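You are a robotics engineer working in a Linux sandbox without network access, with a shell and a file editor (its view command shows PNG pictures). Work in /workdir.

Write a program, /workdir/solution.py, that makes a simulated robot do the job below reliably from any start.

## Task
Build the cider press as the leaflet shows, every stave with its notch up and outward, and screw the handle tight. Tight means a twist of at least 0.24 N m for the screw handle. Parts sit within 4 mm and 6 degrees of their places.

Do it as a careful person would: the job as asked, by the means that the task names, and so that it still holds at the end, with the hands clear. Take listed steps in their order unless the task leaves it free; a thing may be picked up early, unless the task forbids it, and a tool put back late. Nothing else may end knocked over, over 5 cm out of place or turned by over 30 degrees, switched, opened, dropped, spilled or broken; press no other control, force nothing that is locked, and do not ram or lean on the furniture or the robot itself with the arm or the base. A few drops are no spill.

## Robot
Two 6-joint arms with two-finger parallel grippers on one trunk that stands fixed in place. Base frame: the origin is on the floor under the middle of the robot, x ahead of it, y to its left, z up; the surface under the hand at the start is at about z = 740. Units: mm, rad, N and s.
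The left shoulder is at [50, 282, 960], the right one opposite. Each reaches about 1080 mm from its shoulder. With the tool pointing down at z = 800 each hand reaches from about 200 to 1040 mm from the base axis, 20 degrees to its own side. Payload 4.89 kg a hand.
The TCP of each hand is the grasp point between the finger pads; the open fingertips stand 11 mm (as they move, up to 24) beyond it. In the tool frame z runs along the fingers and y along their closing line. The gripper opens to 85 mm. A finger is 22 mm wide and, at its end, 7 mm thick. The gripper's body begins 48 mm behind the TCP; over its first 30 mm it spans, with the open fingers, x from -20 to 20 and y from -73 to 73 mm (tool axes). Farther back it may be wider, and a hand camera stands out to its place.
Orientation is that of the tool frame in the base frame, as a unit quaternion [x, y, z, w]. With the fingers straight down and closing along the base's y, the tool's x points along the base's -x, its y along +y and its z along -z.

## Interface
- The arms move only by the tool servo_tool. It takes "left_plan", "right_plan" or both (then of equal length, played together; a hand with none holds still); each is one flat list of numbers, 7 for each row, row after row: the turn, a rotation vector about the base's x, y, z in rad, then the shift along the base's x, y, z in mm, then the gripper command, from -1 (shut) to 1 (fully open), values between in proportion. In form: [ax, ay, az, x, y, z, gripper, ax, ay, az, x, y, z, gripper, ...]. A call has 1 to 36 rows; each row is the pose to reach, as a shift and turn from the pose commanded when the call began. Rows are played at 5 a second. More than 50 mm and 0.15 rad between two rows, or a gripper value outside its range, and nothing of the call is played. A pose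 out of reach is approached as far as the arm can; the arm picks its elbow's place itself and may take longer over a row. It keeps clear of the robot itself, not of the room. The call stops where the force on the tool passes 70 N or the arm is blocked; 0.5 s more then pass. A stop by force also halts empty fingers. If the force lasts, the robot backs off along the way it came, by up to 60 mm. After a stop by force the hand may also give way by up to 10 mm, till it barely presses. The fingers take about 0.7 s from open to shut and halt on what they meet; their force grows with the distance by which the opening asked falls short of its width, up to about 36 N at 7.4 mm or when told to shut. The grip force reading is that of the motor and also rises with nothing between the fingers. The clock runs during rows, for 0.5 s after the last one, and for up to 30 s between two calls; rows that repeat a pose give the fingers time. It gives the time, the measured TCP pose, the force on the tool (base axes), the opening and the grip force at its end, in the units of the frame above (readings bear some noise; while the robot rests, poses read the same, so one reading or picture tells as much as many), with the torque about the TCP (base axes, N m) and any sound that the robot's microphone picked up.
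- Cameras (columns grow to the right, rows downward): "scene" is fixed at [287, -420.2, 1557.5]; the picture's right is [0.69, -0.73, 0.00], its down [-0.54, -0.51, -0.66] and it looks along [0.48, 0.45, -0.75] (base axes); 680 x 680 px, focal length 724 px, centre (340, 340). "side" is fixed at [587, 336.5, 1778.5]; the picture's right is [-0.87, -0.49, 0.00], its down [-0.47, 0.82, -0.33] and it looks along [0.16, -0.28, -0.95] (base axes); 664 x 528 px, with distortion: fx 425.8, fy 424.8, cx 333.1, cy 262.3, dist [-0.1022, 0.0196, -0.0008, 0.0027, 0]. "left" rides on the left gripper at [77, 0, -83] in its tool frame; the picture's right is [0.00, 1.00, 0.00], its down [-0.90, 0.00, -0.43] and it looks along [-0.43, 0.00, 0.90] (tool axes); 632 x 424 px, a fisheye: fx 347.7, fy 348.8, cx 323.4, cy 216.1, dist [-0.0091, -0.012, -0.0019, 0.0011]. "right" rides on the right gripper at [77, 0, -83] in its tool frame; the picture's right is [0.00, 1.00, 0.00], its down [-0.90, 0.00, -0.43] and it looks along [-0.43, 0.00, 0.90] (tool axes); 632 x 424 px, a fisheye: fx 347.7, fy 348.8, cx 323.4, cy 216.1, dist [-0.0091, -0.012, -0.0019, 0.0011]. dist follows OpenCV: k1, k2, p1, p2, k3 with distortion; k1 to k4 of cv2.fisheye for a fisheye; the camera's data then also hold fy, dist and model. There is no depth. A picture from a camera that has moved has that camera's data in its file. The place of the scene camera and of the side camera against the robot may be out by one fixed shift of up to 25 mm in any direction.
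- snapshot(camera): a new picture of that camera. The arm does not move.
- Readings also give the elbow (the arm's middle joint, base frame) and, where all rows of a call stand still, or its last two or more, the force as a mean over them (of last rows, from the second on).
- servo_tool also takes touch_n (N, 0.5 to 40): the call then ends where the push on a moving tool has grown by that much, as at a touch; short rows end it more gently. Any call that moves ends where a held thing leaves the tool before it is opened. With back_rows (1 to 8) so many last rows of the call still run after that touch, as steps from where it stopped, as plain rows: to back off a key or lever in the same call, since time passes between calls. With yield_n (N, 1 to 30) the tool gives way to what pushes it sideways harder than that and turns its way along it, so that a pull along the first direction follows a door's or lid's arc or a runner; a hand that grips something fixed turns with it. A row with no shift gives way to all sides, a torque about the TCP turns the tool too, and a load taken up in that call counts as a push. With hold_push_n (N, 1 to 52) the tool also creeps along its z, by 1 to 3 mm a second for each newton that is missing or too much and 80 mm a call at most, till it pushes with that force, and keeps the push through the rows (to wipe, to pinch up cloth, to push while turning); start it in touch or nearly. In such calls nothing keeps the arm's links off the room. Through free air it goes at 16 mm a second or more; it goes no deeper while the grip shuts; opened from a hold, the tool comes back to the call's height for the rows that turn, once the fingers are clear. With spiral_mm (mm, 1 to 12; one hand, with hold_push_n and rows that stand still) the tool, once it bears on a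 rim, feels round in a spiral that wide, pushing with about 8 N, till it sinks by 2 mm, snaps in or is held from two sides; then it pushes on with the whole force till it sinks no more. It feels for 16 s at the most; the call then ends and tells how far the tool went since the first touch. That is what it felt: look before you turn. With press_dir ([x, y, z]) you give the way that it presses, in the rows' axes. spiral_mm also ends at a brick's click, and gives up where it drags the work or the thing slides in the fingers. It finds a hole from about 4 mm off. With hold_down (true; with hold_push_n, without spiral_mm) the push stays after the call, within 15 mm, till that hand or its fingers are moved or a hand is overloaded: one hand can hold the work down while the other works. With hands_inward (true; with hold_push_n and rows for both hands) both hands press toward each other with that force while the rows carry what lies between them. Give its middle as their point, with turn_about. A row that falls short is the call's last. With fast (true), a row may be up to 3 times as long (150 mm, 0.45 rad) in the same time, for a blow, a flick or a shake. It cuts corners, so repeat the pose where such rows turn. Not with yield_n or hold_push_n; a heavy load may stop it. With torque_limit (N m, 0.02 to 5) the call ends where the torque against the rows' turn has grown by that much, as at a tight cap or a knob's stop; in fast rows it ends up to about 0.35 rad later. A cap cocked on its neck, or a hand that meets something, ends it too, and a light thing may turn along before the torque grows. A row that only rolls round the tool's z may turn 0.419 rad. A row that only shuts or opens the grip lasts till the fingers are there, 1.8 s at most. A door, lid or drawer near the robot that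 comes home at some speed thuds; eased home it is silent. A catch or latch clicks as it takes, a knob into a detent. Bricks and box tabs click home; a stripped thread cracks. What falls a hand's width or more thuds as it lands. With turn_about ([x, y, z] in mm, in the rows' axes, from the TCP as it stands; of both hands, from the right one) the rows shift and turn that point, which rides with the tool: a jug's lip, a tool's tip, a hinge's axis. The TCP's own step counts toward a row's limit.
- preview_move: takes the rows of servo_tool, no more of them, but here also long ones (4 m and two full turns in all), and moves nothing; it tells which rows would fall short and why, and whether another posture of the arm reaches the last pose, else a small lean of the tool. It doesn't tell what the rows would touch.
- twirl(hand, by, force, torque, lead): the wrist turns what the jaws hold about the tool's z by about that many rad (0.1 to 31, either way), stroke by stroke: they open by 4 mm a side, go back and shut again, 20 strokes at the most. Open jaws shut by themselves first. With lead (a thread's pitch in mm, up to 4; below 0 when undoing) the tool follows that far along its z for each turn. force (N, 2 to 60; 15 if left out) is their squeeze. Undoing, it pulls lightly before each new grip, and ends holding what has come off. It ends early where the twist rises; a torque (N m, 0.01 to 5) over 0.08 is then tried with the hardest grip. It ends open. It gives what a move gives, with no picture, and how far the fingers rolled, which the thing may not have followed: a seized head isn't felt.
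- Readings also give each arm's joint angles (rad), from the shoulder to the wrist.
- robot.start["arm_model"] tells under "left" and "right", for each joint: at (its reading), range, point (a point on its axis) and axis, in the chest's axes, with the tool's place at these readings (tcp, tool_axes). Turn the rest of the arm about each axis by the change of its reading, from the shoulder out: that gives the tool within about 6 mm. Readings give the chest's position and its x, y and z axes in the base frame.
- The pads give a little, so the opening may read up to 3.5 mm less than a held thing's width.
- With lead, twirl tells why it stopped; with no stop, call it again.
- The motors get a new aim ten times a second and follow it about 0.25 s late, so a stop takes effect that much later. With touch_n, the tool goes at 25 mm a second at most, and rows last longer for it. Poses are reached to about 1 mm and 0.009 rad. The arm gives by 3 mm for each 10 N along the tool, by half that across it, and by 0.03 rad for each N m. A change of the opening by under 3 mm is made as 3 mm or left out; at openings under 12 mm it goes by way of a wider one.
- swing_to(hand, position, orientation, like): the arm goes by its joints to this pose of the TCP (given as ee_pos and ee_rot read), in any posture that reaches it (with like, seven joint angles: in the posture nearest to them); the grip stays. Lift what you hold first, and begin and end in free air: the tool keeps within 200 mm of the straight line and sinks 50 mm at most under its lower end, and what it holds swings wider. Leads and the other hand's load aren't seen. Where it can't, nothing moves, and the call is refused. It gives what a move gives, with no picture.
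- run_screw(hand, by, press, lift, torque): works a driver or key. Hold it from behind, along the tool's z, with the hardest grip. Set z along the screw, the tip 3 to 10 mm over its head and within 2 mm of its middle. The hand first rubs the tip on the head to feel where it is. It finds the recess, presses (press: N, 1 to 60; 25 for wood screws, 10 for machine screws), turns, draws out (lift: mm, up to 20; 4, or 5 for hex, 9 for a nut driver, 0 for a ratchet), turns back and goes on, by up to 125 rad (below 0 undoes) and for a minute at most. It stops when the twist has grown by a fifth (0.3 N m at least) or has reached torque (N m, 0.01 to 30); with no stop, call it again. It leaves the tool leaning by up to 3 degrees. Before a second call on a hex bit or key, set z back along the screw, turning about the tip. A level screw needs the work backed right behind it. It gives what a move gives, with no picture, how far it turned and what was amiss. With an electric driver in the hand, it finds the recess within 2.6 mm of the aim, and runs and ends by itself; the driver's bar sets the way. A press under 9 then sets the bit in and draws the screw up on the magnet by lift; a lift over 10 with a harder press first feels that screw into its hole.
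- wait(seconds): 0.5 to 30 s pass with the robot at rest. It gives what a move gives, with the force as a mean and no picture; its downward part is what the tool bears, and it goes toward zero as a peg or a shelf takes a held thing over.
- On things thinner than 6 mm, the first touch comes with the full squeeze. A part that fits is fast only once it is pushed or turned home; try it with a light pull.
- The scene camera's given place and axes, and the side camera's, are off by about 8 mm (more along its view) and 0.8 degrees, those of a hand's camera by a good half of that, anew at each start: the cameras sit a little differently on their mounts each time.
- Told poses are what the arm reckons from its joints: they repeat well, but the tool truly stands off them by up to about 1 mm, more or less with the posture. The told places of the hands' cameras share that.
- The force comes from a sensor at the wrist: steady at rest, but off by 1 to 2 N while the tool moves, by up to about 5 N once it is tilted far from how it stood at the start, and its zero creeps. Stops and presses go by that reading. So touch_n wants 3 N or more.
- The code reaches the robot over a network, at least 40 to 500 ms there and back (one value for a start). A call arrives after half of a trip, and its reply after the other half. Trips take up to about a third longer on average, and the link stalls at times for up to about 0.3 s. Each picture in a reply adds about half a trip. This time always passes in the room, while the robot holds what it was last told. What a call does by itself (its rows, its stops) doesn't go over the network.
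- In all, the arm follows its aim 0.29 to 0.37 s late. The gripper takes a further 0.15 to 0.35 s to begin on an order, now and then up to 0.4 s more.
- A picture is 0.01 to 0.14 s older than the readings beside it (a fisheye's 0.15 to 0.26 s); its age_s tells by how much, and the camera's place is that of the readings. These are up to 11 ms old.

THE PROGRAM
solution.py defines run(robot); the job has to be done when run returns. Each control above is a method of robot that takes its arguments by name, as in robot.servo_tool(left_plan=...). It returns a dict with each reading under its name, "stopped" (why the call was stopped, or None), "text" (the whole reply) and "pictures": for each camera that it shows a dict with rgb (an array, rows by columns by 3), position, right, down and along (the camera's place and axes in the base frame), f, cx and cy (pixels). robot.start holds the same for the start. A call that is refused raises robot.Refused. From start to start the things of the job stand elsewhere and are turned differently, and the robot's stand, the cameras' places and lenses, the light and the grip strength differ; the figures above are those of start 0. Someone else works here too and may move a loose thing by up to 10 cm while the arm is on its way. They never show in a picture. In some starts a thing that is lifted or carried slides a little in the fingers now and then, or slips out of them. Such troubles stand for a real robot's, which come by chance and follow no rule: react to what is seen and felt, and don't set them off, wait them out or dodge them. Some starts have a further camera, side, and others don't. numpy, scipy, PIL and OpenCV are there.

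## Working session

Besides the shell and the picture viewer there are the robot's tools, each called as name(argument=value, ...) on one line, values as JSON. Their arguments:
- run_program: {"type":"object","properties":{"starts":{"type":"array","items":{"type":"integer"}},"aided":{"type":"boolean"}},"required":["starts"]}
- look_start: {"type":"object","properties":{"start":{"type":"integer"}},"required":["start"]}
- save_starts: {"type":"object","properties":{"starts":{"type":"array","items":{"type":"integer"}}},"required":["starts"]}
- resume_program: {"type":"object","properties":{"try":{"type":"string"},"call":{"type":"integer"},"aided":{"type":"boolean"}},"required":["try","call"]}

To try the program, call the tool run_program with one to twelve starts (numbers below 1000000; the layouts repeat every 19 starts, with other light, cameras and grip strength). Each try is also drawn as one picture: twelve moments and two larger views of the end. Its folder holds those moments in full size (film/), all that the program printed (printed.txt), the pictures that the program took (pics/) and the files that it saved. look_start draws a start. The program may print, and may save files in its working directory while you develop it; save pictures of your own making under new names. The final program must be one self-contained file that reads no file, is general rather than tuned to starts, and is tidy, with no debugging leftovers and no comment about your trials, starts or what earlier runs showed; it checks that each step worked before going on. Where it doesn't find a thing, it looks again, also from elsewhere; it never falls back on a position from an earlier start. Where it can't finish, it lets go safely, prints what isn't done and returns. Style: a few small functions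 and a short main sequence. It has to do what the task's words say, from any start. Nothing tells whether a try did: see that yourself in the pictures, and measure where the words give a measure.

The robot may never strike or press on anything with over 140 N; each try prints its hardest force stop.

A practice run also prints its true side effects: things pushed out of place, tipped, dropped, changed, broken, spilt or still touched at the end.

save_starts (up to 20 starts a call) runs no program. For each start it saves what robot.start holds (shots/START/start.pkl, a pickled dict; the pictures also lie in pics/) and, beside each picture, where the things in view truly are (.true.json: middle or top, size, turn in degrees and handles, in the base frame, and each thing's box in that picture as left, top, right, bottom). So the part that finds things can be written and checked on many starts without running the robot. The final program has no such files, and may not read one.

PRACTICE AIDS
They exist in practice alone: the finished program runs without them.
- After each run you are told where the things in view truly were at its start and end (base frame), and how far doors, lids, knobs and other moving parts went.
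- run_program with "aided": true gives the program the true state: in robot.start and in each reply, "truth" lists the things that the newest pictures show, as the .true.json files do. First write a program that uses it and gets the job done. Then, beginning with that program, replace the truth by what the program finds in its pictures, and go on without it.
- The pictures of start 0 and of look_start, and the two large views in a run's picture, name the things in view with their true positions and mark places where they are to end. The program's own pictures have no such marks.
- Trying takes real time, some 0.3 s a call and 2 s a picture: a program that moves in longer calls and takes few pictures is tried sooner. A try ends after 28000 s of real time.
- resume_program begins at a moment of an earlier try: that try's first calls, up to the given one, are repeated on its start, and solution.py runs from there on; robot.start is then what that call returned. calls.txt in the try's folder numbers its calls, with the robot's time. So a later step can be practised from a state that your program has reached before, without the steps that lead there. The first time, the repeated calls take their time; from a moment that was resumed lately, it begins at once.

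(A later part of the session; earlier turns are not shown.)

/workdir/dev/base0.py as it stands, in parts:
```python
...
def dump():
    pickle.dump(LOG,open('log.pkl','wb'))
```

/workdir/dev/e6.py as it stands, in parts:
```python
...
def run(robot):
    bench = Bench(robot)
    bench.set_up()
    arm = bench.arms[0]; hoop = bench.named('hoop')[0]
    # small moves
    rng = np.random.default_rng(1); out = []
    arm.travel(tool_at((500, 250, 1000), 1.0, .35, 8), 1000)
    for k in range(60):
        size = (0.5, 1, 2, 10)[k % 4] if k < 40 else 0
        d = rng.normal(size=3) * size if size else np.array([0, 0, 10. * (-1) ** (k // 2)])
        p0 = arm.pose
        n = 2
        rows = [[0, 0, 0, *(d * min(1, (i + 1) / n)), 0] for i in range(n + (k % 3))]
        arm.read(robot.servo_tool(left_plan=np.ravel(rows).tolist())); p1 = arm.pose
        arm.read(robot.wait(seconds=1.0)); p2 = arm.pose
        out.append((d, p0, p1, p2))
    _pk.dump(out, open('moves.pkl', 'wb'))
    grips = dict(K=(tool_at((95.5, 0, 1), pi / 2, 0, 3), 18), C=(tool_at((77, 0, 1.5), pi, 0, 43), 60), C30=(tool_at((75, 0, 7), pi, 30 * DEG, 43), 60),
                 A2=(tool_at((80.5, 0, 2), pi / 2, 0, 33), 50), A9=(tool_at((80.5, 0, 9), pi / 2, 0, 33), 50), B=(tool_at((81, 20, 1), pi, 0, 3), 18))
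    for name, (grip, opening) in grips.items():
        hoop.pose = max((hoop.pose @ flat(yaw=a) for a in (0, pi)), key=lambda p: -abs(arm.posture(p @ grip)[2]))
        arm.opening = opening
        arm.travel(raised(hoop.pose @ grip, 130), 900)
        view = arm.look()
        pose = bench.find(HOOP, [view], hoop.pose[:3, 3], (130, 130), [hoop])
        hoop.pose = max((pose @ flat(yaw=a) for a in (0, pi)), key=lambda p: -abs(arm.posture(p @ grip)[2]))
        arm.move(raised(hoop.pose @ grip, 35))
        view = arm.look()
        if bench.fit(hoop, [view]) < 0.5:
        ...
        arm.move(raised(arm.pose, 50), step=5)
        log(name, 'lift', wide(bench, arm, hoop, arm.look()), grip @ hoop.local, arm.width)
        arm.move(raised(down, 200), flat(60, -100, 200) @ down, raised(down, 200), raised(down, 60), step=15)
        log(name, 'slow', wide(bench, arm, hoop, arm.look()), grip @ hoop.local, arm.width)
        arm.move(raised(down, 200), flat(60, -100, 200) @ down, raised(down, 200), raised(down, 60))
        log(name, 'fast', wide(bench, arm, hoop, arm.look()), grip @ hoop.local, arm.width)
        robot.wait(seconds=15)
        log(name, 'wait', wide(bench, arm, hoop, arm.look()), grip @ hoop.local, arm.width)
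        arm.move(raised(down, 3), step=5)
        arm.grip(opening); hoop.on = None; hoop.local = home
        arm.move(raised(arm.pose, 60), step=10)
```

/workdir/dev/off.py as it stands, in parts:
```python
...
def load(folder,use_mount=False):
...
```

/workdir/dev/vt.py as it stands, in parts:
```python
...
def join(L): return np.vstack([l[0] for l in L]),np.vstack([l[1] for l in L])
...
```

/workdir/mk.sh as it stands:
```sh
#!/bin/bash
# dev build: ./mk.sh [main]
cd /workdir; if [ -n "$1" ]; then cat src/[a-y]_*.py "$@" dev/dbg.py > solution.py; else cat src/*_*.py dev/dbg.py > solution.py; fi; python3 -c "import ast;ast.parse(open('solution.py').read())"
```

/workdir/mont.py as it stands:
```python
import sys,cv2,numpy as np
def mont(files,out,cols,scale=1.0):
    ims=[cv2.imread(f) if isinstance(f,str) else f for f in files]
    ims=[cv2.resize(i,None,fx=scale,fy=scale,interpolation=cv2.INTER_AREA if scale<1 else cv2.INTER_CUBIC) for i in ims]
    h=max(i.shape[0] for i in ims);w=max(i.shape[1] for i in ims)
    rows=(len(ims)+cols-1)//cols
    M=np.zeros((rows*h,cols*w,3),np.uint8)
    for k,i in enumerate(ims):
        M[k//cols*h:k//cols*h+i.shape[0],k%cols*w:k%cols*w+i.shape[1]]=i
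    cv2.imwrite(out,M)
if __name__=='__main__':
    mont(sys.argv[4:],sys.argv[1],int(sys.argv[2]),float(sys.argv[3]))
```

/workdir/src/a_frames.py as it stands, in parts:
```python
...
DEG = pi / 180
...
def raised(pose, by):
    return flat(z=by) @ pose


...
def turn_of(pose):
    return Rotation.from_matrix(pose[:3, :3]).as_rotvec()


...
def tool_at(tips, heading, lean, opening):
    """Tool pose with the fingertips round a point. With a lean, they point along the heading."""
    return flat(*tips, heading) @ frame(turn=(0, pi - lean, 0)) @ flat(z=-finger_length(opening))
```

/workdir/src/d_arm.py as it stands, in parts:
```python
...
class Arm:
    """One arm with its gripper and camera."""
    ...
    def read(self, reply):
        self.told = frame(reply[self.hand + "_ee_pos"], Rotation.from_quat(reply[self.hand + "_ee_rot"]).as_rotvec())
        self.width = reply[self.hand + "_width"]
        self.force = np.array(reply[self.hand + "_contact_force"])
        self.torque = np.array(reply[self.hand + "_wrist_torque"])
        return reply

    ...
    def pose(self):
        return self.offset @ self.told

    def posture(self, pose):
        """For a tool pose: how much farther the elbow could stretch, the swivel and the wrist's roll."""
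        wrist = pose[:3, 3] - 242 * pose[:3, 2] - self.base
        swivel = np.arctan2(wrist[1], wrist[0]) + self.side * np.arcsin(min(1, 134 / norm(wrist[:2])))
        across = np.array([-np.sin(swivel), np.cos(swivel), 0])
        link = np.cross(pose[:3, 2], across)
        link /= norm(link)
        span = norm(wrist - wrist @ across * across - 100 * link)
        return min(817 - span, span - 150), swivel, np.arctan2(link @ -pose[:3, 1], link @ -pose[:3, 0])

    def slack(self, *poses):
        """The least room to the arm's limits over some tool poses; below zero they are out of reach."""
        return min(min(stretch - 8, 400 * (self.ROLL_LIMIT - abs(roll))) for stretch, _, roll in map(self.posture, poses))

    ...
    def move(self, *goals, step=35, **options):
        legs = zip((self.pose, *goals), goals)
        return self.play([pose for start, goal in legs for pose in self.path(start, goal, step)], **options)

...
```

```bash
cd /workdir && cat dev/off.py dev/show.py; python3 - <<'E'
import pickle,numpy as np
s=pickle.load(open('shots/3/start.pkl','rb'))
print(s['arm_model']['left']); print(s['chest position'], s['chest axes'])
E
```

```text
"""offline helpers: load src + logged views"""
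import sys,pickle,glob,time
import numpy as np,cv2
src=''.join(open(f).read() for f in sorted(glob.glob('/workdir/src/[a-y]_*.py')))
src=src.replace('def run(robot)','def run_(robot)')
exec(compile(src,'src','exec'),globals())
sys.path.insert(0,'/workdir')
from mont import mont
np.set_printoptions(precision=2,suppress=True,linewidth=160)
class FA:
    def __init__(s,hand): s.hand=hand; s.mount=np.eye(4); s.offset=np.eye(4); s.side=1 if hand=='left' else -1
def load(folder,use_mount=False):
    L=pickle.load(open(folder+'/views.pkl','rb')); arms={h:FA(h) for h in('left','right')}; V=[]
    for i,e in enumerate(L):
        A=arms[e['hand']]; A.pose=e['tool']; A.told=e.get('told'); A.width=e['width']
        if A.told is None:
            p=e['pic']; A.told=frame(p['position'],Rotation.from_matrix(np.c_[p['right'],p['down'],p['along']]).as_rotvec())
        if use_mount: A.mount=L[-1]['mounts'][e['hand']]; A.offset=L[-1]['offsets'][e['hand']]
        v=View(e['pic'],A); v.rgb=e['pic']['rgb']; v.n=i; v.tool=e['tool']; v.truth=e.get('truth'); v.entry=e; V.append(v)
    return V,arms
def overlay(v,items,scale=2,others=(),crop=None):
    im=cv2.resize(v.rgb,None,fx=scale,fy=scale,interpolation=cv2.INTER_CUBIC).copy()
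    allp=[]
    for k,(sh,pose) in enumerate(items):
        p,t=v.visible(sh,inv(v.pose)@pose,list(others))
        if not len(p): continue
        px=(v.pixels(carry(pose,p))+.5)*scale-.5; allp.append(px)
        for q in px: cv2.circle(im,(int(round(q[0])),int(round(q[1]))),1 if scale>1.9 else 0,[(0,255,0),(0,255,255),(255,0,255)][k%3],-1)
    if crop and allp:
        a=np.vstack(allp); c=(a.min(0)+a.max(0))/2
        im=cv2.getRectSubPix(im,crop,(float(c[0]),float(c[1])))
    return im
def sheet(ims,out,cols):
    h=max(i.shape[0] for i in ims); w=max(i.shape[1] for i in ims); rows=-(-len(ims)//cols)
    S=np.zeros((rows*h,cols*w,3),np.uint8)
    for k,i in enumerate(ims): S[k//cols*h:k//cols*h+i.shape[0],k%cols*w:k%cols*w+i.shape[1]]=i
    cv2.imwrite('/workdir/v/'+out,S[...,::-1])
"""show.py run out cols scale n...  : overlays the last fit of views"""
exec(open('/workdir/dev/off.py').read())
SH={'pan':PAN,'rack':RACK,'stave':STAVE,'hoop':HOOP,'plate':PLATE,'block':BLOCK,'handle':HANDLE,'washer':WASHER}
def show(run,ns,out='a.png',cols=3,scale=1.,crop=None,plain=False):
    V,arms=load(run,True); N=pickle.load(open(run+'/notes.pkl','rb')); ims=[]
    for n in ns:
        v=V[n]; im=cv2.resize(v.rgb,None,fx=scale,fy=scale,interpolation=cv2.INTER_CUBIC).copy()
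        for k,(m,name,pose,rest) in enumerate([x for x in N if x[0]==n and not plain]):
            sh=SH[name]; others=[s@inv(p) for nm,p in rest for s in SH[nm].solids]
            p,t=v.visible(sh,inv(v.pose)@pose,others)
            for q in (v.pixels(carry(pose,p))+.5)*scale-.5 if len(p) else []: cv2.circle(im,(int(round(q[0])),int(round(q[1]))),1 if scale>1.9 else 0,[(0,255,0),(0,255,255),(255,0,255)][k%3],-1)
        if crop: x0,y0,x1,y1=[int(c*scale) for c in crop]; im=im[y0:y1,x0:x1].copy()
        cv2.putText(im,str(n),(4,16),0,.6,(255,255,0),2); ims.append(im)
    sheet(ims,out,cols)
if __name__=='__main__':
    a=sys.argv[1:]; crop=None; plain=False
    if 'plain' in a: a.remove('plain'); plain=True
    for x in list(a):
        if ',' in x: crop=tuple(map(int,x.split(','))); a.remove(x)
    show(glob.glob('runs/'+a[0])[0],[int(x) for x in a[3:]],'a.png',int(a[1]),float(a[2]),crop,plain)
{'at': [0.01012, 0.17698, 0.0, 1.68826, 1.86611, 1.56992, 0.00942], 'range': [[-2.96706, 2.96706], [-1.65806, 1.95477], [0.0, 0.0], [0.03491, 2.86234], [-1.15192, 4.76475], [-2.96706, 2.96706], [-3.05433, 3.05433]], 'point': [[60.0, 420.0, 0.0], [58.6, 282.0, 0.0], [58.6, 282.0, 0.0], [134.8, 412.2, 418.4], [509.9, 408.5, 304.6], [508.6, 281.5, 304.6], [608.7, 280.4, 204.7]], 'axis': [[0.0, 0.0, -1.0], [0.01, 0.9999, 0.0], [0.0, 0.0, 0.0], [0.01, 0.9999, 0.0], [-0.01, -0.9999, 0.0], [0.9999, -0.01, 0.0008], [-0.0008, 0.0009, 1.0]], 'slides': [False, False, False, False, False, False, False], 'tcp': [608.8, 280.3, 62.6], 'tool_axes': [[-1.0, 0.0007, -0.0008], [0.0007, 1.0, -0.0009], [0.0008, -0.0009, -1.0]]}
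[-0.1, -0.1, 959.9] [[1.0, -0.0002, 0.0], [0.0002, 1.0, 0.0], [0.0, 0.0, 1.0]]
```

```bash
cd /workdir && cat > dev/e7.py <<'E'
def run(robot):
    arm = Arm(robot, "left"); out = []
    for heading in (0, 90, -90, 150):
        for lean in (0, 25):
            for z in (745, 860, 960):
                for y in (-150, 0, 150, 300, 420, 560):
                    poses = [tool_at((x, y, z), heading * DEG, lean * DEG, 40) for x in np.arange(480, 130, -10)]
                    rows = [[*turn_of(p @ inv(arm.pose)), *(p[:3, 3] - arm.pose[:3, 3]), 0] for p in poses]
                    try:
                        r = robot.preview_move(left_plan=np.ravel(rows).tolist())
                        out.append((heading, lean, z, y, poses, r["text"]))
                    except robot.Refused as e:
                        out.append((heading, lean, z, y, poses, "REF " + str(e)))
    _pk.dump(out, open("prev.pkl", "wb"))
    print(out[3][-1][:1500])
E
./mk.sh dev/e7.py
```

```text
(no output)
```

run_program(starts=[3])

```text
start 3: the program ran to its end; ended at 13 s after 144 calls; force stops 0; side effects: none; picture: runs/010_start3/film.png
truly, at the start (base frame, mm): cider press pan middle [533.0, 58.0, 840.0], turned -108.0 degrees; basket stave middle [570.0, 434.0, 806.0], turned -164.0 degrees; basket stave middle [580.0, 398.0, 806.0], turned -164.0 degrees; basket stave middle [591.0, 361.0, 806.0], turned -164.0 degrees; basket stave middle [602.0, 325.0, 806.0], turned -164.0 degrees; basket stave middle [612.0, 288.0, 806.0], turned -164.0 degrees; basket stave middle [623.0, 252.0, 806.0], turned -164.0 degrees; basket stave middle [631.0, -144.0, 806.0], turned 175.0 degrees; basket stave middle [627.0, -182.0, 806.0], turned 175.0 degrees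; basket stave middle [624.0, -220.0, 806.0], turned 175.0 degrees; basket stave middle [620.0, -258.0, 806.0], turned 175.0 degrees; basket stave middle [617.0, -296.0, 806.0], turned 175.0 degrees; basket stave middle [613.0, -333.0, 806.0], turned 175.0 degrees; basket hoop middle [385.0, 350.0, 750.0], turned -4.0 degrees; pressing plate middle [477.0, -160.0, 792.0], turned -102.0 degrees; pressing block middle [450.0, -373.0, 754.0], turned 68.0 degrees
truly, at the end (base frame, mm): cider press pan middle [533.0, 58.0, 840.0], turned -108.0 degrees; basket stave middle [570.0, 434.0, 806.0], turned -164.0 degrees; basket stave middle [580.0, 398.0, 806.0], turned -164.0 degrees; basket stave middle [591.0, 361.0, 806.0], turned -164.0 degrees; basket stave middle [602.0, 325.0, 806.0], turned -164.0 degrees; basket stave middle [612.0, 288.0, 806.0], turned -164.0 degrees; basket stave middle [623.0, 252.0, 806.0], turned -164.0 degrees; basket stave middle [631.0, -144.0, 806.0], turned 175.0 degrees; basket stave middle [627.0, -182.0, 806.0], turned 175.0 degrees; basket stave middle [624.0, -220.0, 806.0], turned 175.0 degrees; basket stave middle [620.0, -258.0, 806.0], turned 175.0 degrees; basket stave middle [617.0, -296.0, 806.0], turned 175.0 degrees; basket stave middle [613.0, -333.0, 806.0], turned 175.0 degrees; basket hoop middle [385.0, 350.0, 750.0], turned -4.0 degrees; pressing plate middle [477.0, -160.0, 792.0], turned -102.0 degrees; pressing block middle [450.0, -373.0, 754.0], turned 68.0 degrees
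left hand would fall short: row 19, 20, 21, 22, 23, 24, 25, 26, 27, 28, 29, 30, 31, 32, 33, 34, 35 (row 19: the arm would meet the robot's body; short by 6.0 mm and 0.0 rad; no clear posture reaches the last pose from here)
```

```bash
cd /workdir && cat > dev/prev.py <<'E'
exec(open('/workdir/dev/off.py').read())
import re
class R: pass
r=R(); r.start=pickle.load(open('shots/3/start.pkl','rb')); a=Arm(r,'left')
def span(pose):
    wrist = pose[:3, 3] - 242 * pose[:3, 2] - a.base
    swivel = np.arctan2(wrist[1], wrist[0]) + a.side * np.arcsin(min(1, 134 / norm(wrist[:2])))
    across = np.array([-np.sin(swivel), np.cos(swivel), 0])
    link = np.cross(pose[:3, 2], across); link /= norm(link)
    return norm(wrist - wrist @ across * across - 100 * link), norm(wrist[:2]), wrist[2], swivel
o=pickle.load(open('runs/010_start3/prev.pkl','rb'))
cur=None
for h,l,z,y,P,t in o:
    m=re.search(r'\(row (\d+): ([^;]*);',t)
    if (h,l,z)!=cur: print('\n',h,l,z,end=': '); cur=h,l,z
    if not m: print('ok',end=' | '); continue
    k=int(m.group(1))-1
    s=span(P[k]); print('x%d s%d r%d w%d %s'%(480-10*k,s[0],s[1],np.degrees(s[3]),m.group(2)[-4:]),end=' | ')
E
python3 dev/prev.py
```

```text
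 0 0 745: x170 s467 r580 w-65 body | x170 s316 r434 w-57 body | x170 s166 r291 w-40 body | x300 s141 r268 w3 body | x330 s143 r270 w29 body | x290 s142 r269 w61 body | 
 0 0 860: ok | ok | ok | x240 s178 r216 w4 body | x250 s167 r190 w44 body | x210 s173 r205 w83 body | 
 0 0 960: ok | ok | ok | x170 s264 r162 w7 body | x260 s268 r200 w42 body | x190 s266 r191 w91 body | 
 0 25 745: x200 s455 r570 w-73 body | x200 s300 r420 w-67 body | x240 s148 r278 w-46 body | x410 s141 r266 w3 body | x440 s140 r268 w29 body | x410 s144 r276 w59 body | 
 0 25 860: x160 s472 r570 w-77  arm | ok | ok | x380 s146 r240 w3 body | x410 s146 r238 w34 body | x350 s152 r226 w74 body | 
 0 25 960: x160 s509 r570 w-77  arm | ok | ok | x260 s199 r149 w10 body | x370 s213 r198 w42 body | x280 s249 r177 w101 body | 
 90 0 745: x220 s479 r591 w-61 body | x220 s332 r449 w-51 body | x220 s190 r313 w-34 body | x300 s141 r268 w3 body | x330 s143 r270 w29 body | x290 s142 r269 w61 body | 
 90 0 860: x140 s488 r575 w-68  arm | ok | ok | x220 s171 r200 w5 body | x250 s167 r190 w44 body | x230 s180 r220 w76 body | 
 90 0 960: ok | ok | ok | x210 s266 r192 w5 body | x260 s268 r200 w42 body | x150 s264 r166 w110 body | 
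 90 25 745: x230 s600 r702 w-64 body | x230 s452 r558 w-58 body | x230 s306 r417 w-47 body | x230 s162 r287 w-25 body | x310 s140 r273 w5 body | x330 s139 r271 w35 body | 
 90 25 860: x160 s611 r688 w-70  arm | ok | ok | ok | x240 s148 r211 w7 body | x290 s144 r231 w42 body | 
 90 25 960: x480 s746 r800 w-48  arm | ok | ok | ok | x200 s232 r179 w9 body | x250 s209 r192 w52 body | 
 -90 0 745: x220 s479 r591 w-61 body | x220 s332 r449 w-51 body | x220 s190 r313 w-34 body | x300 s141 r268 w3 body | x330 s143 r270 w29 body | x290 s142 r269 w61 body | 
 -90 0 860: ok | ok | ok | x220 s171 r200 w5 body | x250 s167 r190 w44 body | x200 s170 r198 w87 der) | 
 -90 0 960: ok | ok | ok | x210 s266 r192 w5 body | x260 s268 r200 w42 body | x200 s268 r198 w87 der) | 
 -90 25 745: x230 s376 r488 w-53 body | x230 s229 r352 w-38 body | x290 s146 r279 w-5 body | x330 s144 r270 w27 body | x300 s147 r264 w55 body | x210 s182 r293 w86 der) | 
 -90 25 860: ok | ok | x210 s150 r218 w-8 body | x280 s183 r220 w35 body | x270 s205 r237 w62 body | x210 s248 r293 w86 der) | 
 -90 25 960: ok | ok | ok | x270 s274 r210 w37 body | x280 s299 r246 w59 body | x210 s329 r293 w86 der) | 
 150 0 745: x480 s597 r708 w-42 der) | x480 s481 r593 w-31 der) | x290 s233 r354 w-27 der) | x300 s141 r268 w3 body | x330 s143 r270 w29 body | x290 s142 r269 w61 body | 
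 150 0 860: x480 s617 r708 w-42 der) | x480 s506 r593 w-31 der) | x290 s281 r354 w-27 der) | x200 s166 r184 w6 body | x260 s171 r200 w42 body | x200 s170 r198 w87 body | 
 150 0 960: x480 s651 r708 w-42 der) | x480 s546 r593 w-31 der) | x290 s349 r354 w-27 der) | x190 s264 r176 w6 body | x260 s268 r200 w42 body | x180 s265 r184 w95 body | 
 150 25 745: x480 s712 r811 w-40 der) | x480 s602 r702 w-31 der) | x310 s371 r475 w-26 der) | x190 s174 r286 w-9 body | x220 s141 r262 w18 body | x220 s139 r270 w47 body | 
 150 25 860: x480 s732 r811 w-40  arm | x480 s625 r702 w-31 der) | x310 s408 r475 w-26 der) | ok | x190 s192 r233 w21 body | x150 s146 r204 w65 body | 
 150 25 960: x480 s763 r811 w-40  arm | x480 s661 r702 w-31 der) | x310 s461 r475 w-26 der) | x140 s304 r249 w-12 body | x170 s275 r214 w23 body | x140 s236 r195 w68 body | 
```

```bash
cd /workdir && python3 - <<'E'
s=open('src/d_arm.py').read()
s=s.replace("return min(817 - span, span - 150), swivel,","return min(817 - span, span - 145, norm(wrist[:2]) - 230), swivel,")
open('src/d_arm.py','w').write(s)
s=open('dev/e6.py').read()
i=s.index("    # small moves"); j=s.index("    grips = dict")
s=s[:i]+s[j:]
s=s.replace("key=lambda p: -abs(arm.posture(p @ grip)[2])","key=lambda p: arm.slack(p @ grip)")
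s=s.replace("grips = dict(K=(tool_at((95.5, 0, 1), pi / 2, 0, 3), 18), C=","grips = dict(C=")
s=s.replace("B=(tool_at((81, 20, 1), pi, 0, 3), 18))","K=(tool_at((95.5, 0, 1), pi / 2, 0, 3), 18), C2=(tool_at((76, 0, 1.5), pi, 0, 43), 60))")
s=s.replace("tool_at((77, 0, 1.5), pi, 0, 43)","tool_at((76, 0, 1.5), 0, 0, 43)").replace("tool_at((75, 0, 7), pi, 30 * DEG, 43)","tool_at((75, 0, 7), pi, 30 * DEG, 43)")
s=s.replace(", C2=(tool_at((76, 0, 1.5), pi, 0, 43), 60))",", C2=(tool_at((76, 0, 1.5), 0, 0, 43), 60))")
s=s.replace("C30=(tool_at((75, 0, 7), pi, 30 * DEG, 43), 60)","C30=(tool_at((75, 0, 7), 0, -30 * DEG, 43), 60)")
s=s.replace("        arm.move(raised(down, 3), step=5)","        arm.move(raised(down, 3), step=5, touch_n=8)")
open('dev/e6.py','w').write(s)
E
cat dev/e6.py | sed -n 10,20p; ./mk.sh dev/e5lib.py dev/e6.py
```

```text
def run(robot):
    bench = Bench(robot)
    bench.set_up()
    arm = bench.arms[0]; hoop = bench.named('hoop')[0]
    grips = dict(C=(tool_at((76, 0, 1.5), 0, 0, 43), 60), C30=(tool_at((75, 0, 7), 0, -30 * DEG, 43), 60),
                 A2=(tool_at((80.5, 0, 2), pi / 2, 0, 33), 50), A9=(tool_at((80.5, 0, 9), pi / 2, 0, 33), 50), K=(tool_at((95.5, 0, 1), pi / 2, 0, 3), 18), C2=(tool_at((76, 0, 1.5), 0, 0, 43), 60))
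    for name, (grip, opening) in grips.items():
        hoop.pose = max((hoop.pose @ flat(yaw=a) for a in (0, pi)), key=lambda p: arm.slack(p @ grip))
        arm.opening = opening
        arm.travel(raised(hoop.pose @ grip, 130), 900)
        view = arm.look()
```

run_program(starts=[3])

```text
start 3: the program ran to its end; ended at 483 s after 195 calls; force stops 0; side effects: none; picture: runs/011_start3/film.png
truly, at the start (base frame, mm): cider press pan middle [533.0, 58.0, 840.0], turned -108.0 degrees; basket stave middle [570.0, 434.0, 806.0], turned -164.0 degrees; basket stave middle [580.0, 398.0, 806.0], turned -164.0 degrees; basket stave middle [591.0, 361.0, 806.0], turned -164.0 degrees; basket stave middle [602.0, 325.0, 806.0], turned -164.0 degrees; basket stave middle [612.0, 288.0, 806.0], turned -164.0 degrees; basket stave middle [623.0, 252.0, 806.0], turned -164.0 degrees; basket stave middle [631.0, -144.0, 806.0], turned 175.0 degrees; basket stave middle [627.0, -182.0, 806.0], turned 175.0 degrees; basket stave middle [624.0, -220.0, 806.0], turned 175.0 degrees; basket stave middle [620.0, -258.0, 806.0], turned 175.0 degrees; basket stave middle [617.0, -296.0, 806.0], turned 175.0 degrees; basket stave middle [613.0, -333.0, 806.0], turned 175.0 degrees; basket hoop middle [385.0, 350.0, 750.0], turned -4.0 degrees; pressing plate middle [477.0, -160.0, 792.0], turned -102.0 degrees; pressing block middle [450.0, -373.0, 754.0], turned 68.0 degrees
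truly, at the end (base frame, mm): cider press pan middle [533.0, 58.0, 840.0], turned -108.0 degrees; basket stave middle [570.0, 434.0, 806.0], turned -164.0 degrees; basket stave middle [580.0, 398.0, 806.0], turned -164.0 degrees; basket stave middle [591.0, 361.0, 806.0], turned -164.0 degrees; basket stave middle [602.0, 325.0, 806.0], turned -164.0 degrees; basket stave middle [612.0, 288.0, 806.0], turned -164.0 degrees; basket stave middle [623.0, 252.0, 806.0], turned -164.0 degrees; basket stave middle [631.0, -144.0, 806.0], turned 175.0 degrees; basket stave middle [627.0, -182.0, 806.0], turned 175.0 degrees; basket stave middle [624.0, -220.0, 806.0], turned 175.0 degrees; basket stave middle [620.0, -258.0, 806.0], turned 175.0 degrees; basket stave middle [617.0, -296.0, 806.0], turned 175.0 degrees; basket stave middle [613.0, -333.0, 806.0], turned 175.0 degrees; basket hoop middle [415.0, 258.0, 750.0], turned -2.0 degrees; pressing plate middle [477.0, -160.0, 792.0], turned -102.0 degrees; pressing block middle [450.0, -373.0, 754.0], turned 68.0 degrees
```

```bash
cd /workdir && cat > raw.py <<'E'
import re,sys,glob
t=open(glob.glob('runs/'+sys.argv[1])[0]+'/raw.txt').read().split('## ')[1:]
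a,b=int(sys.argv[2]),int(sys.argv[3]); hand=sys.argv[4] if len(sys.argv)>4 else 'left'
for blk in t:
    n=int(blk.split()[0])
    if a<=n<=b:
        L=blk.split('\n')
        if 'wait' in L[0] and 'w' not in sys.argv[5:]: continue
        keep=[L[0]]+[l.split(': ',1)[1] for l in L[1:] if re.match(hand+r'_(ee_pos|contact_force|width|finger_force|wrist_torque)',l)]+[l for l in L[1:] if l and not re.match(r'(left_|right_|chest|time|(left|right) joints allow)',l)]
        print(' '.join(keep)[:330])
E
tail -n +11 runs/011_start3/log.txt; grep -n -i "stopped\|sound\|heard" runs/011_start3/raw.txt | cut -c1-250
```

```text
48: find [384.9 350.7 741.2|0.0 -0.0 175.1] 0.82 320
51:   fit hoop 15 [0.1 0.1 -0.1|-0.0 0.0 0.2] 0.64 295
53: == C None [-0.0 -0.1 0.7|0.3 -0.0 0.5] 44.00
56: C lift 0.66 [0.3 -0.2 -5.3|0.3 -4.2 0.1] 44.00
60: C slow 0.66 [3.3 -0.3 -19.3|0.6 -13.6 0.4] 44.00
63: C fast 0.69 [5.5 -0.3 -24.0|0.5 -15.5 0.6] 44.00
66: C wait 0.71 [5.3 -0.3 -24.4|0.6 -16.8 0.5] 44.00
72: find [385.4 350.5 741.4|0.0 0.0 175.8] 0.78 500
75:   fit hoop 21 [-0.4 0.3 -1.0|0.0 0.0 -0.2] 0.79 404
77: == C30 None [0.7 0.4 0.2|0.1 0.2 -0.2] 44.00
80: C30 lift 0.77 [0.5 0.2 -1.6|0.2 -1.2 -0.3] 44.00
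84: C30 slow 0.77 [1.0 0.2 -4.6|-0.1 -3.1 0.2] 44.00
87: C30 fast 0.75 [6.7 0.1 -22.2|-0.2 -16.3 1.6] 44.00
90: C30 wait 0.77 [6.8 0.1 -22.3|-0.2 -16.4 1.7] 44.00
96: find [384.3 351.3 740.7|-0.0 -0.0 175.6] 0.81 479
99:   fit hoop 27 [0.1 0.7 0.2|0.0 0.0 -0.0] 0.78 371
101: == A2 None [0.3 -0.1 0.8|0.2 -0.0 -0.1] 34.00
104: A2 lift 0.85 [0.8 0.9 1.8|0.2 0.7 -0.3] 34.00
108: A2 slow 0.84 [0.8 0.9 1.4|0.1 0.6 -0.2] 34.00
111: A2 fast 0.85 [0.7 0.9 1.1|0.1 0.5 -0.2] 34.00
114: A2 wait 0.87 [0.7 0.9 1.0|0.1 0.4 -0.2] 34.00
120: find [385.3 352.0 741.0|-0.0 -0.0 175.6] 0.81 487
123:   fit hoop 33 [0.1 0.1 0.1|0.0 0.0 -0.2] 0.74 391
125: == A9 None [-0.2 -0.5 0.2|-0.0 0.0 -0.2] 34.00
128: A9 lift 0.85 [0.8 0.6 0.3|0.1 0.4 -0.4] 34.00
132: A9 slow 0.84 [0.8 0.6 0.2|0.0 0.4 -0.3] 34.00
135: A9 fast 0.85 [0.8 0.6 -0.0|-0.0 0.3 -0.3] 34.00
138: A9 wait 0.84 [0.8 0.6 -0.1|-0.0 0.3 -0.3] 34.00
144: find [387.4 352.2 740.7|-0.0 -0.0 174.9] 0.81 496
147:   fit hoop 39 [-0.1 -0.7 0.2|-0.0 0.0 0.3] 0.03 312
150: find [414.4 260.1 741.0|-0.0 -0.0 -0.5] 0.75 376
153:   fit hoop 41 [0.3 -0.1 -0.1|-0.0 0.0 -1.4] 0.73 314
155: == K None [0.0 0.3 -0.2|-0.1 -0.6 -0.3] 3.20
158: K lift 0.91 [0.3 0.0 -3.0|-0.5 -1.0 -0.2] 3.20
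162: K slow 0.92 [0.3 0.0 -3.2|-0.6 -1.0 -0.1] 3.20
165: K fast 0.93 [0.2 0.0 -3.5|-0.6 -1.0 -0.0] 3.20
168: K wait 0.91 [0.1 0.1 -3.6|-0.7 -1.0 0.0] 3.20
174: find [415.1 258.5 741.1|0.0 0.0 -1.5] 0.73 324
177:   fit hoop 47 [0.3 0.0 -0.3|-0.0 0.0 -0.4] 0.64 295
179: == C2 None [-0.2 0.1 -0.3|-0.2 -0.1 -0.1] 44.00
182: C2 lift 0.66 [0.4 1.5 -3.8|-2.4 -1.8 -1.5] 44.00
186: C2 slow 0.30 [6.9 0.8 -4.2|-1.6 -1.4 -0.5] 44.00
189: C2 fast 0.33 [9.2 1.0 -4.2|-1.7 1.1 -0.4] 44.00
192: C2 wait 0.34 [8.4 0.1 -3.5|-0.5 0.6 0.7] 44.00
```

```bash
cd /workdir && python3 raw.py 011_start3 152 190; python3 dev/show.py 011_start3 3 0.6 37 39 41 42 48 49
```

```text
154 servo_tool {'touch_n': 6} [510.3, 255.7, 766.4] [-0.4, 0.0, 0.9] [0.0, -0.06, 0.0] 17.6 0.1
155 servo_tool {} [510.3, 255.7, 766.4] [-0.3, 0.3, 0.5] [-0.01, -0.05, -0.09] 3.2 17.9
156 servo_tool {} [510.7, 255.4, 815.7] [-0.5, -0.3, -2.4] [0.03, -0.37, -0.02] 3.2 18.3
159 servo_tool {} [510.4, 255.8, 966.7] [-0.3, -0.6, -1.9] [0.06, -0.35, -0.01] 3.2 18.0
160 servo_tool {} [510.7, 255.9, 827.1] [-0.4, -0.5, -1.4] [0.05, -0.35, 0.01] 3.2 18.1
163 servo_tool {} [509.8, 256.1, 826.1] [0.1, -0.5, -1.5] [0.06, -0.29, -0.01] 3.2 17.7
169 servo_tool {'touch_n': 8} [510.7, 255.5, 768.8] [-0.9, -0.6, -0.9] [0.09, -0.24, 0.01] 3.2 17.5
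170 servo_tool {} [510.6, 255.5, 769.1] [-0.5, -0.3, 1.2] [0.05, -0.07, 0.0] 18.0 0.1
171 servo_tool {} [510.1, 255.6, 829.1] [-0.6, -1.2, 0.2] [0.16, -0.09, -0.01] 18.0 0.0
172 servo_tool {} [491.0, 256.4, 894.8] [-0.4, -0.7, 1.1] [0.1, -0.07, -0.01] 60.4 0.0
175 servo_tool {} [491.3, 255.4, 799.0] [-0.7, -0.5, 1.6] [0.06, -0.11, 0.0] 60.4 0.1
178 servo_tool {'touch_n': 6} [492.1, 255.0, 764.7] [-0.9, -0.7, 1.7] [0.09, -0.13, 0.0] 60.4 0.2
179 servo_tool {} [492.0, 254.9, 764.7] [-0.8, -0.7, 1.7] [0.07, -0.32, 0.01] 44.0 21.5
180 servo_tool {} [492.5, 255.0, 814.6] [-0.5, -0.5, -2.6] [0.06, -0.31, -0.01] 44.0 21.7
183 servo_tool {} [491.6, 254.5, 964.9] [0.4, -0.8, -1.6] [0.1, -0.15, 0.0] 44.0 21.8
184 servo_tool {} [492.2, 255.2, 825.3] [-0.3, -0.8, 1.6] [0.11, 0.03, -0.01] 44.0 21.8
187 servo_tool {} [492.3, 254.8, 824.9] [0.9, -0.2, 1.7] [0.02, 0.18, 0.01] 44.0 21.8
```

View /workdir/v/a.png

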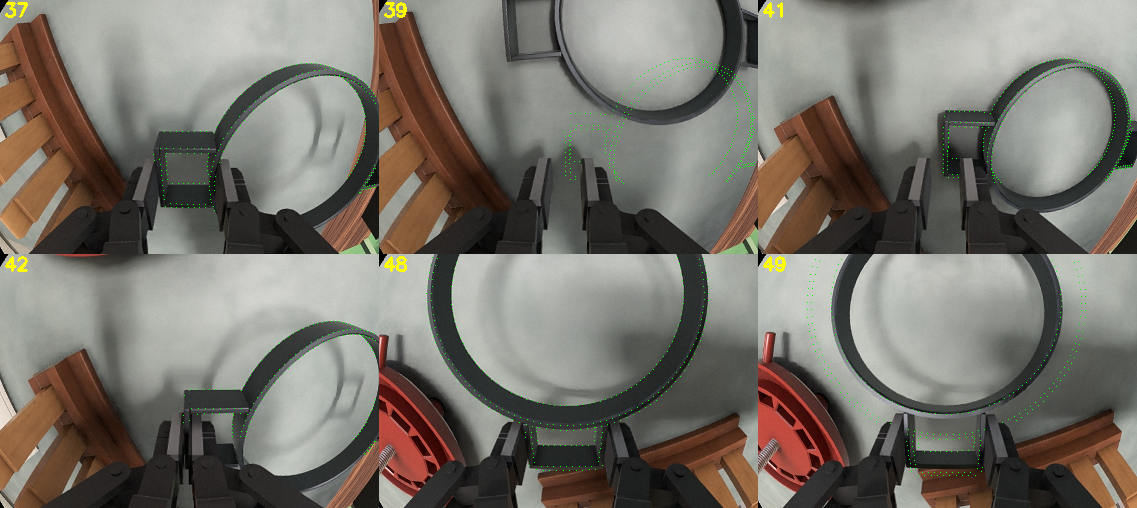

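```bash
cd /workdir && ls v | head -50; ls runs | head -60
```

```text
a.png
b.png
c.png
det0.png
det1.png
det10.png
det11.png
det12.png
det2.png
det3.png
det4.png
det5.png
det6.png
det7.png
det9.png
002_start5
003_start0
004_start8
005_start0
005_start1
005_start10
005_start11
005_start12
005_start2
005_start3
005_start4
005_start5
005_start6
005_start7
005_start9
006_start1
007_start1
007_start2
007_start3
008_start3
009_start3
010_start3
011_start3
```

```bash
cd /workdir && python3 - <<'E'
import cv2,numpy as np,glob
ims=[cv2.resize(cv2.imread(f'shots/{s}/pics/000_scene.png') if glob.glob(f'shots/{s}/pics/000_scene.png') else cv2.imread(glob.glob(f'shots/{s}/pics/*scene*.png')[0]),(400,400),interpolation=cv2.INTER_AREA) for s in (2,5,9,11,14,17)]
cv2.imwrite('v/a.png',np.vstack([np.hstack(ims[:3]),np.hstack(ims[3:])]))
E
ls runs/002_start5 runs/002_start5/pics runs/003_start0/pics runs/004_start8/pics | head -70
```

```text
runs/002_start5:
pics

runs/002_start5/pics:
000_left.json
000_left.png
000_right.json
000_right.png
000_scene.json
000_scene.png
000_side.json
000_side.png

runs/003_start0/pics:
000_left.json
000_left.png
000_right.json
000_right.png
000_scene.json
000_scene.png
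000_side.json
000_side.png
006_left.json
006_left.png
011_left.json
011_left.png
016_left.json
016_left.png
021_left.json
021_left.png
026_left.json
026_left.png
031_left.json
031_left.png
036_left.json
036_left.png
043_right.json
043_right.png
048_right.json
048_right.png
053_right.json
053_right.png
058_right.json
058_right.png
063_right.json
063_right.png
068_right.json
068_right.png

runs/004_start8/pics:
000_left.json
000_left.png
000_right.json
000_right.png
000_scene.json
000_scene.png
000_side.json
000_side.png
002_left.json
002_left.png
005_left.json
005_left.png
007_left.json
007_left.png
012_left.json
012_left.png
014_left.json
014_left.png
018_left.json
018_left.png
```

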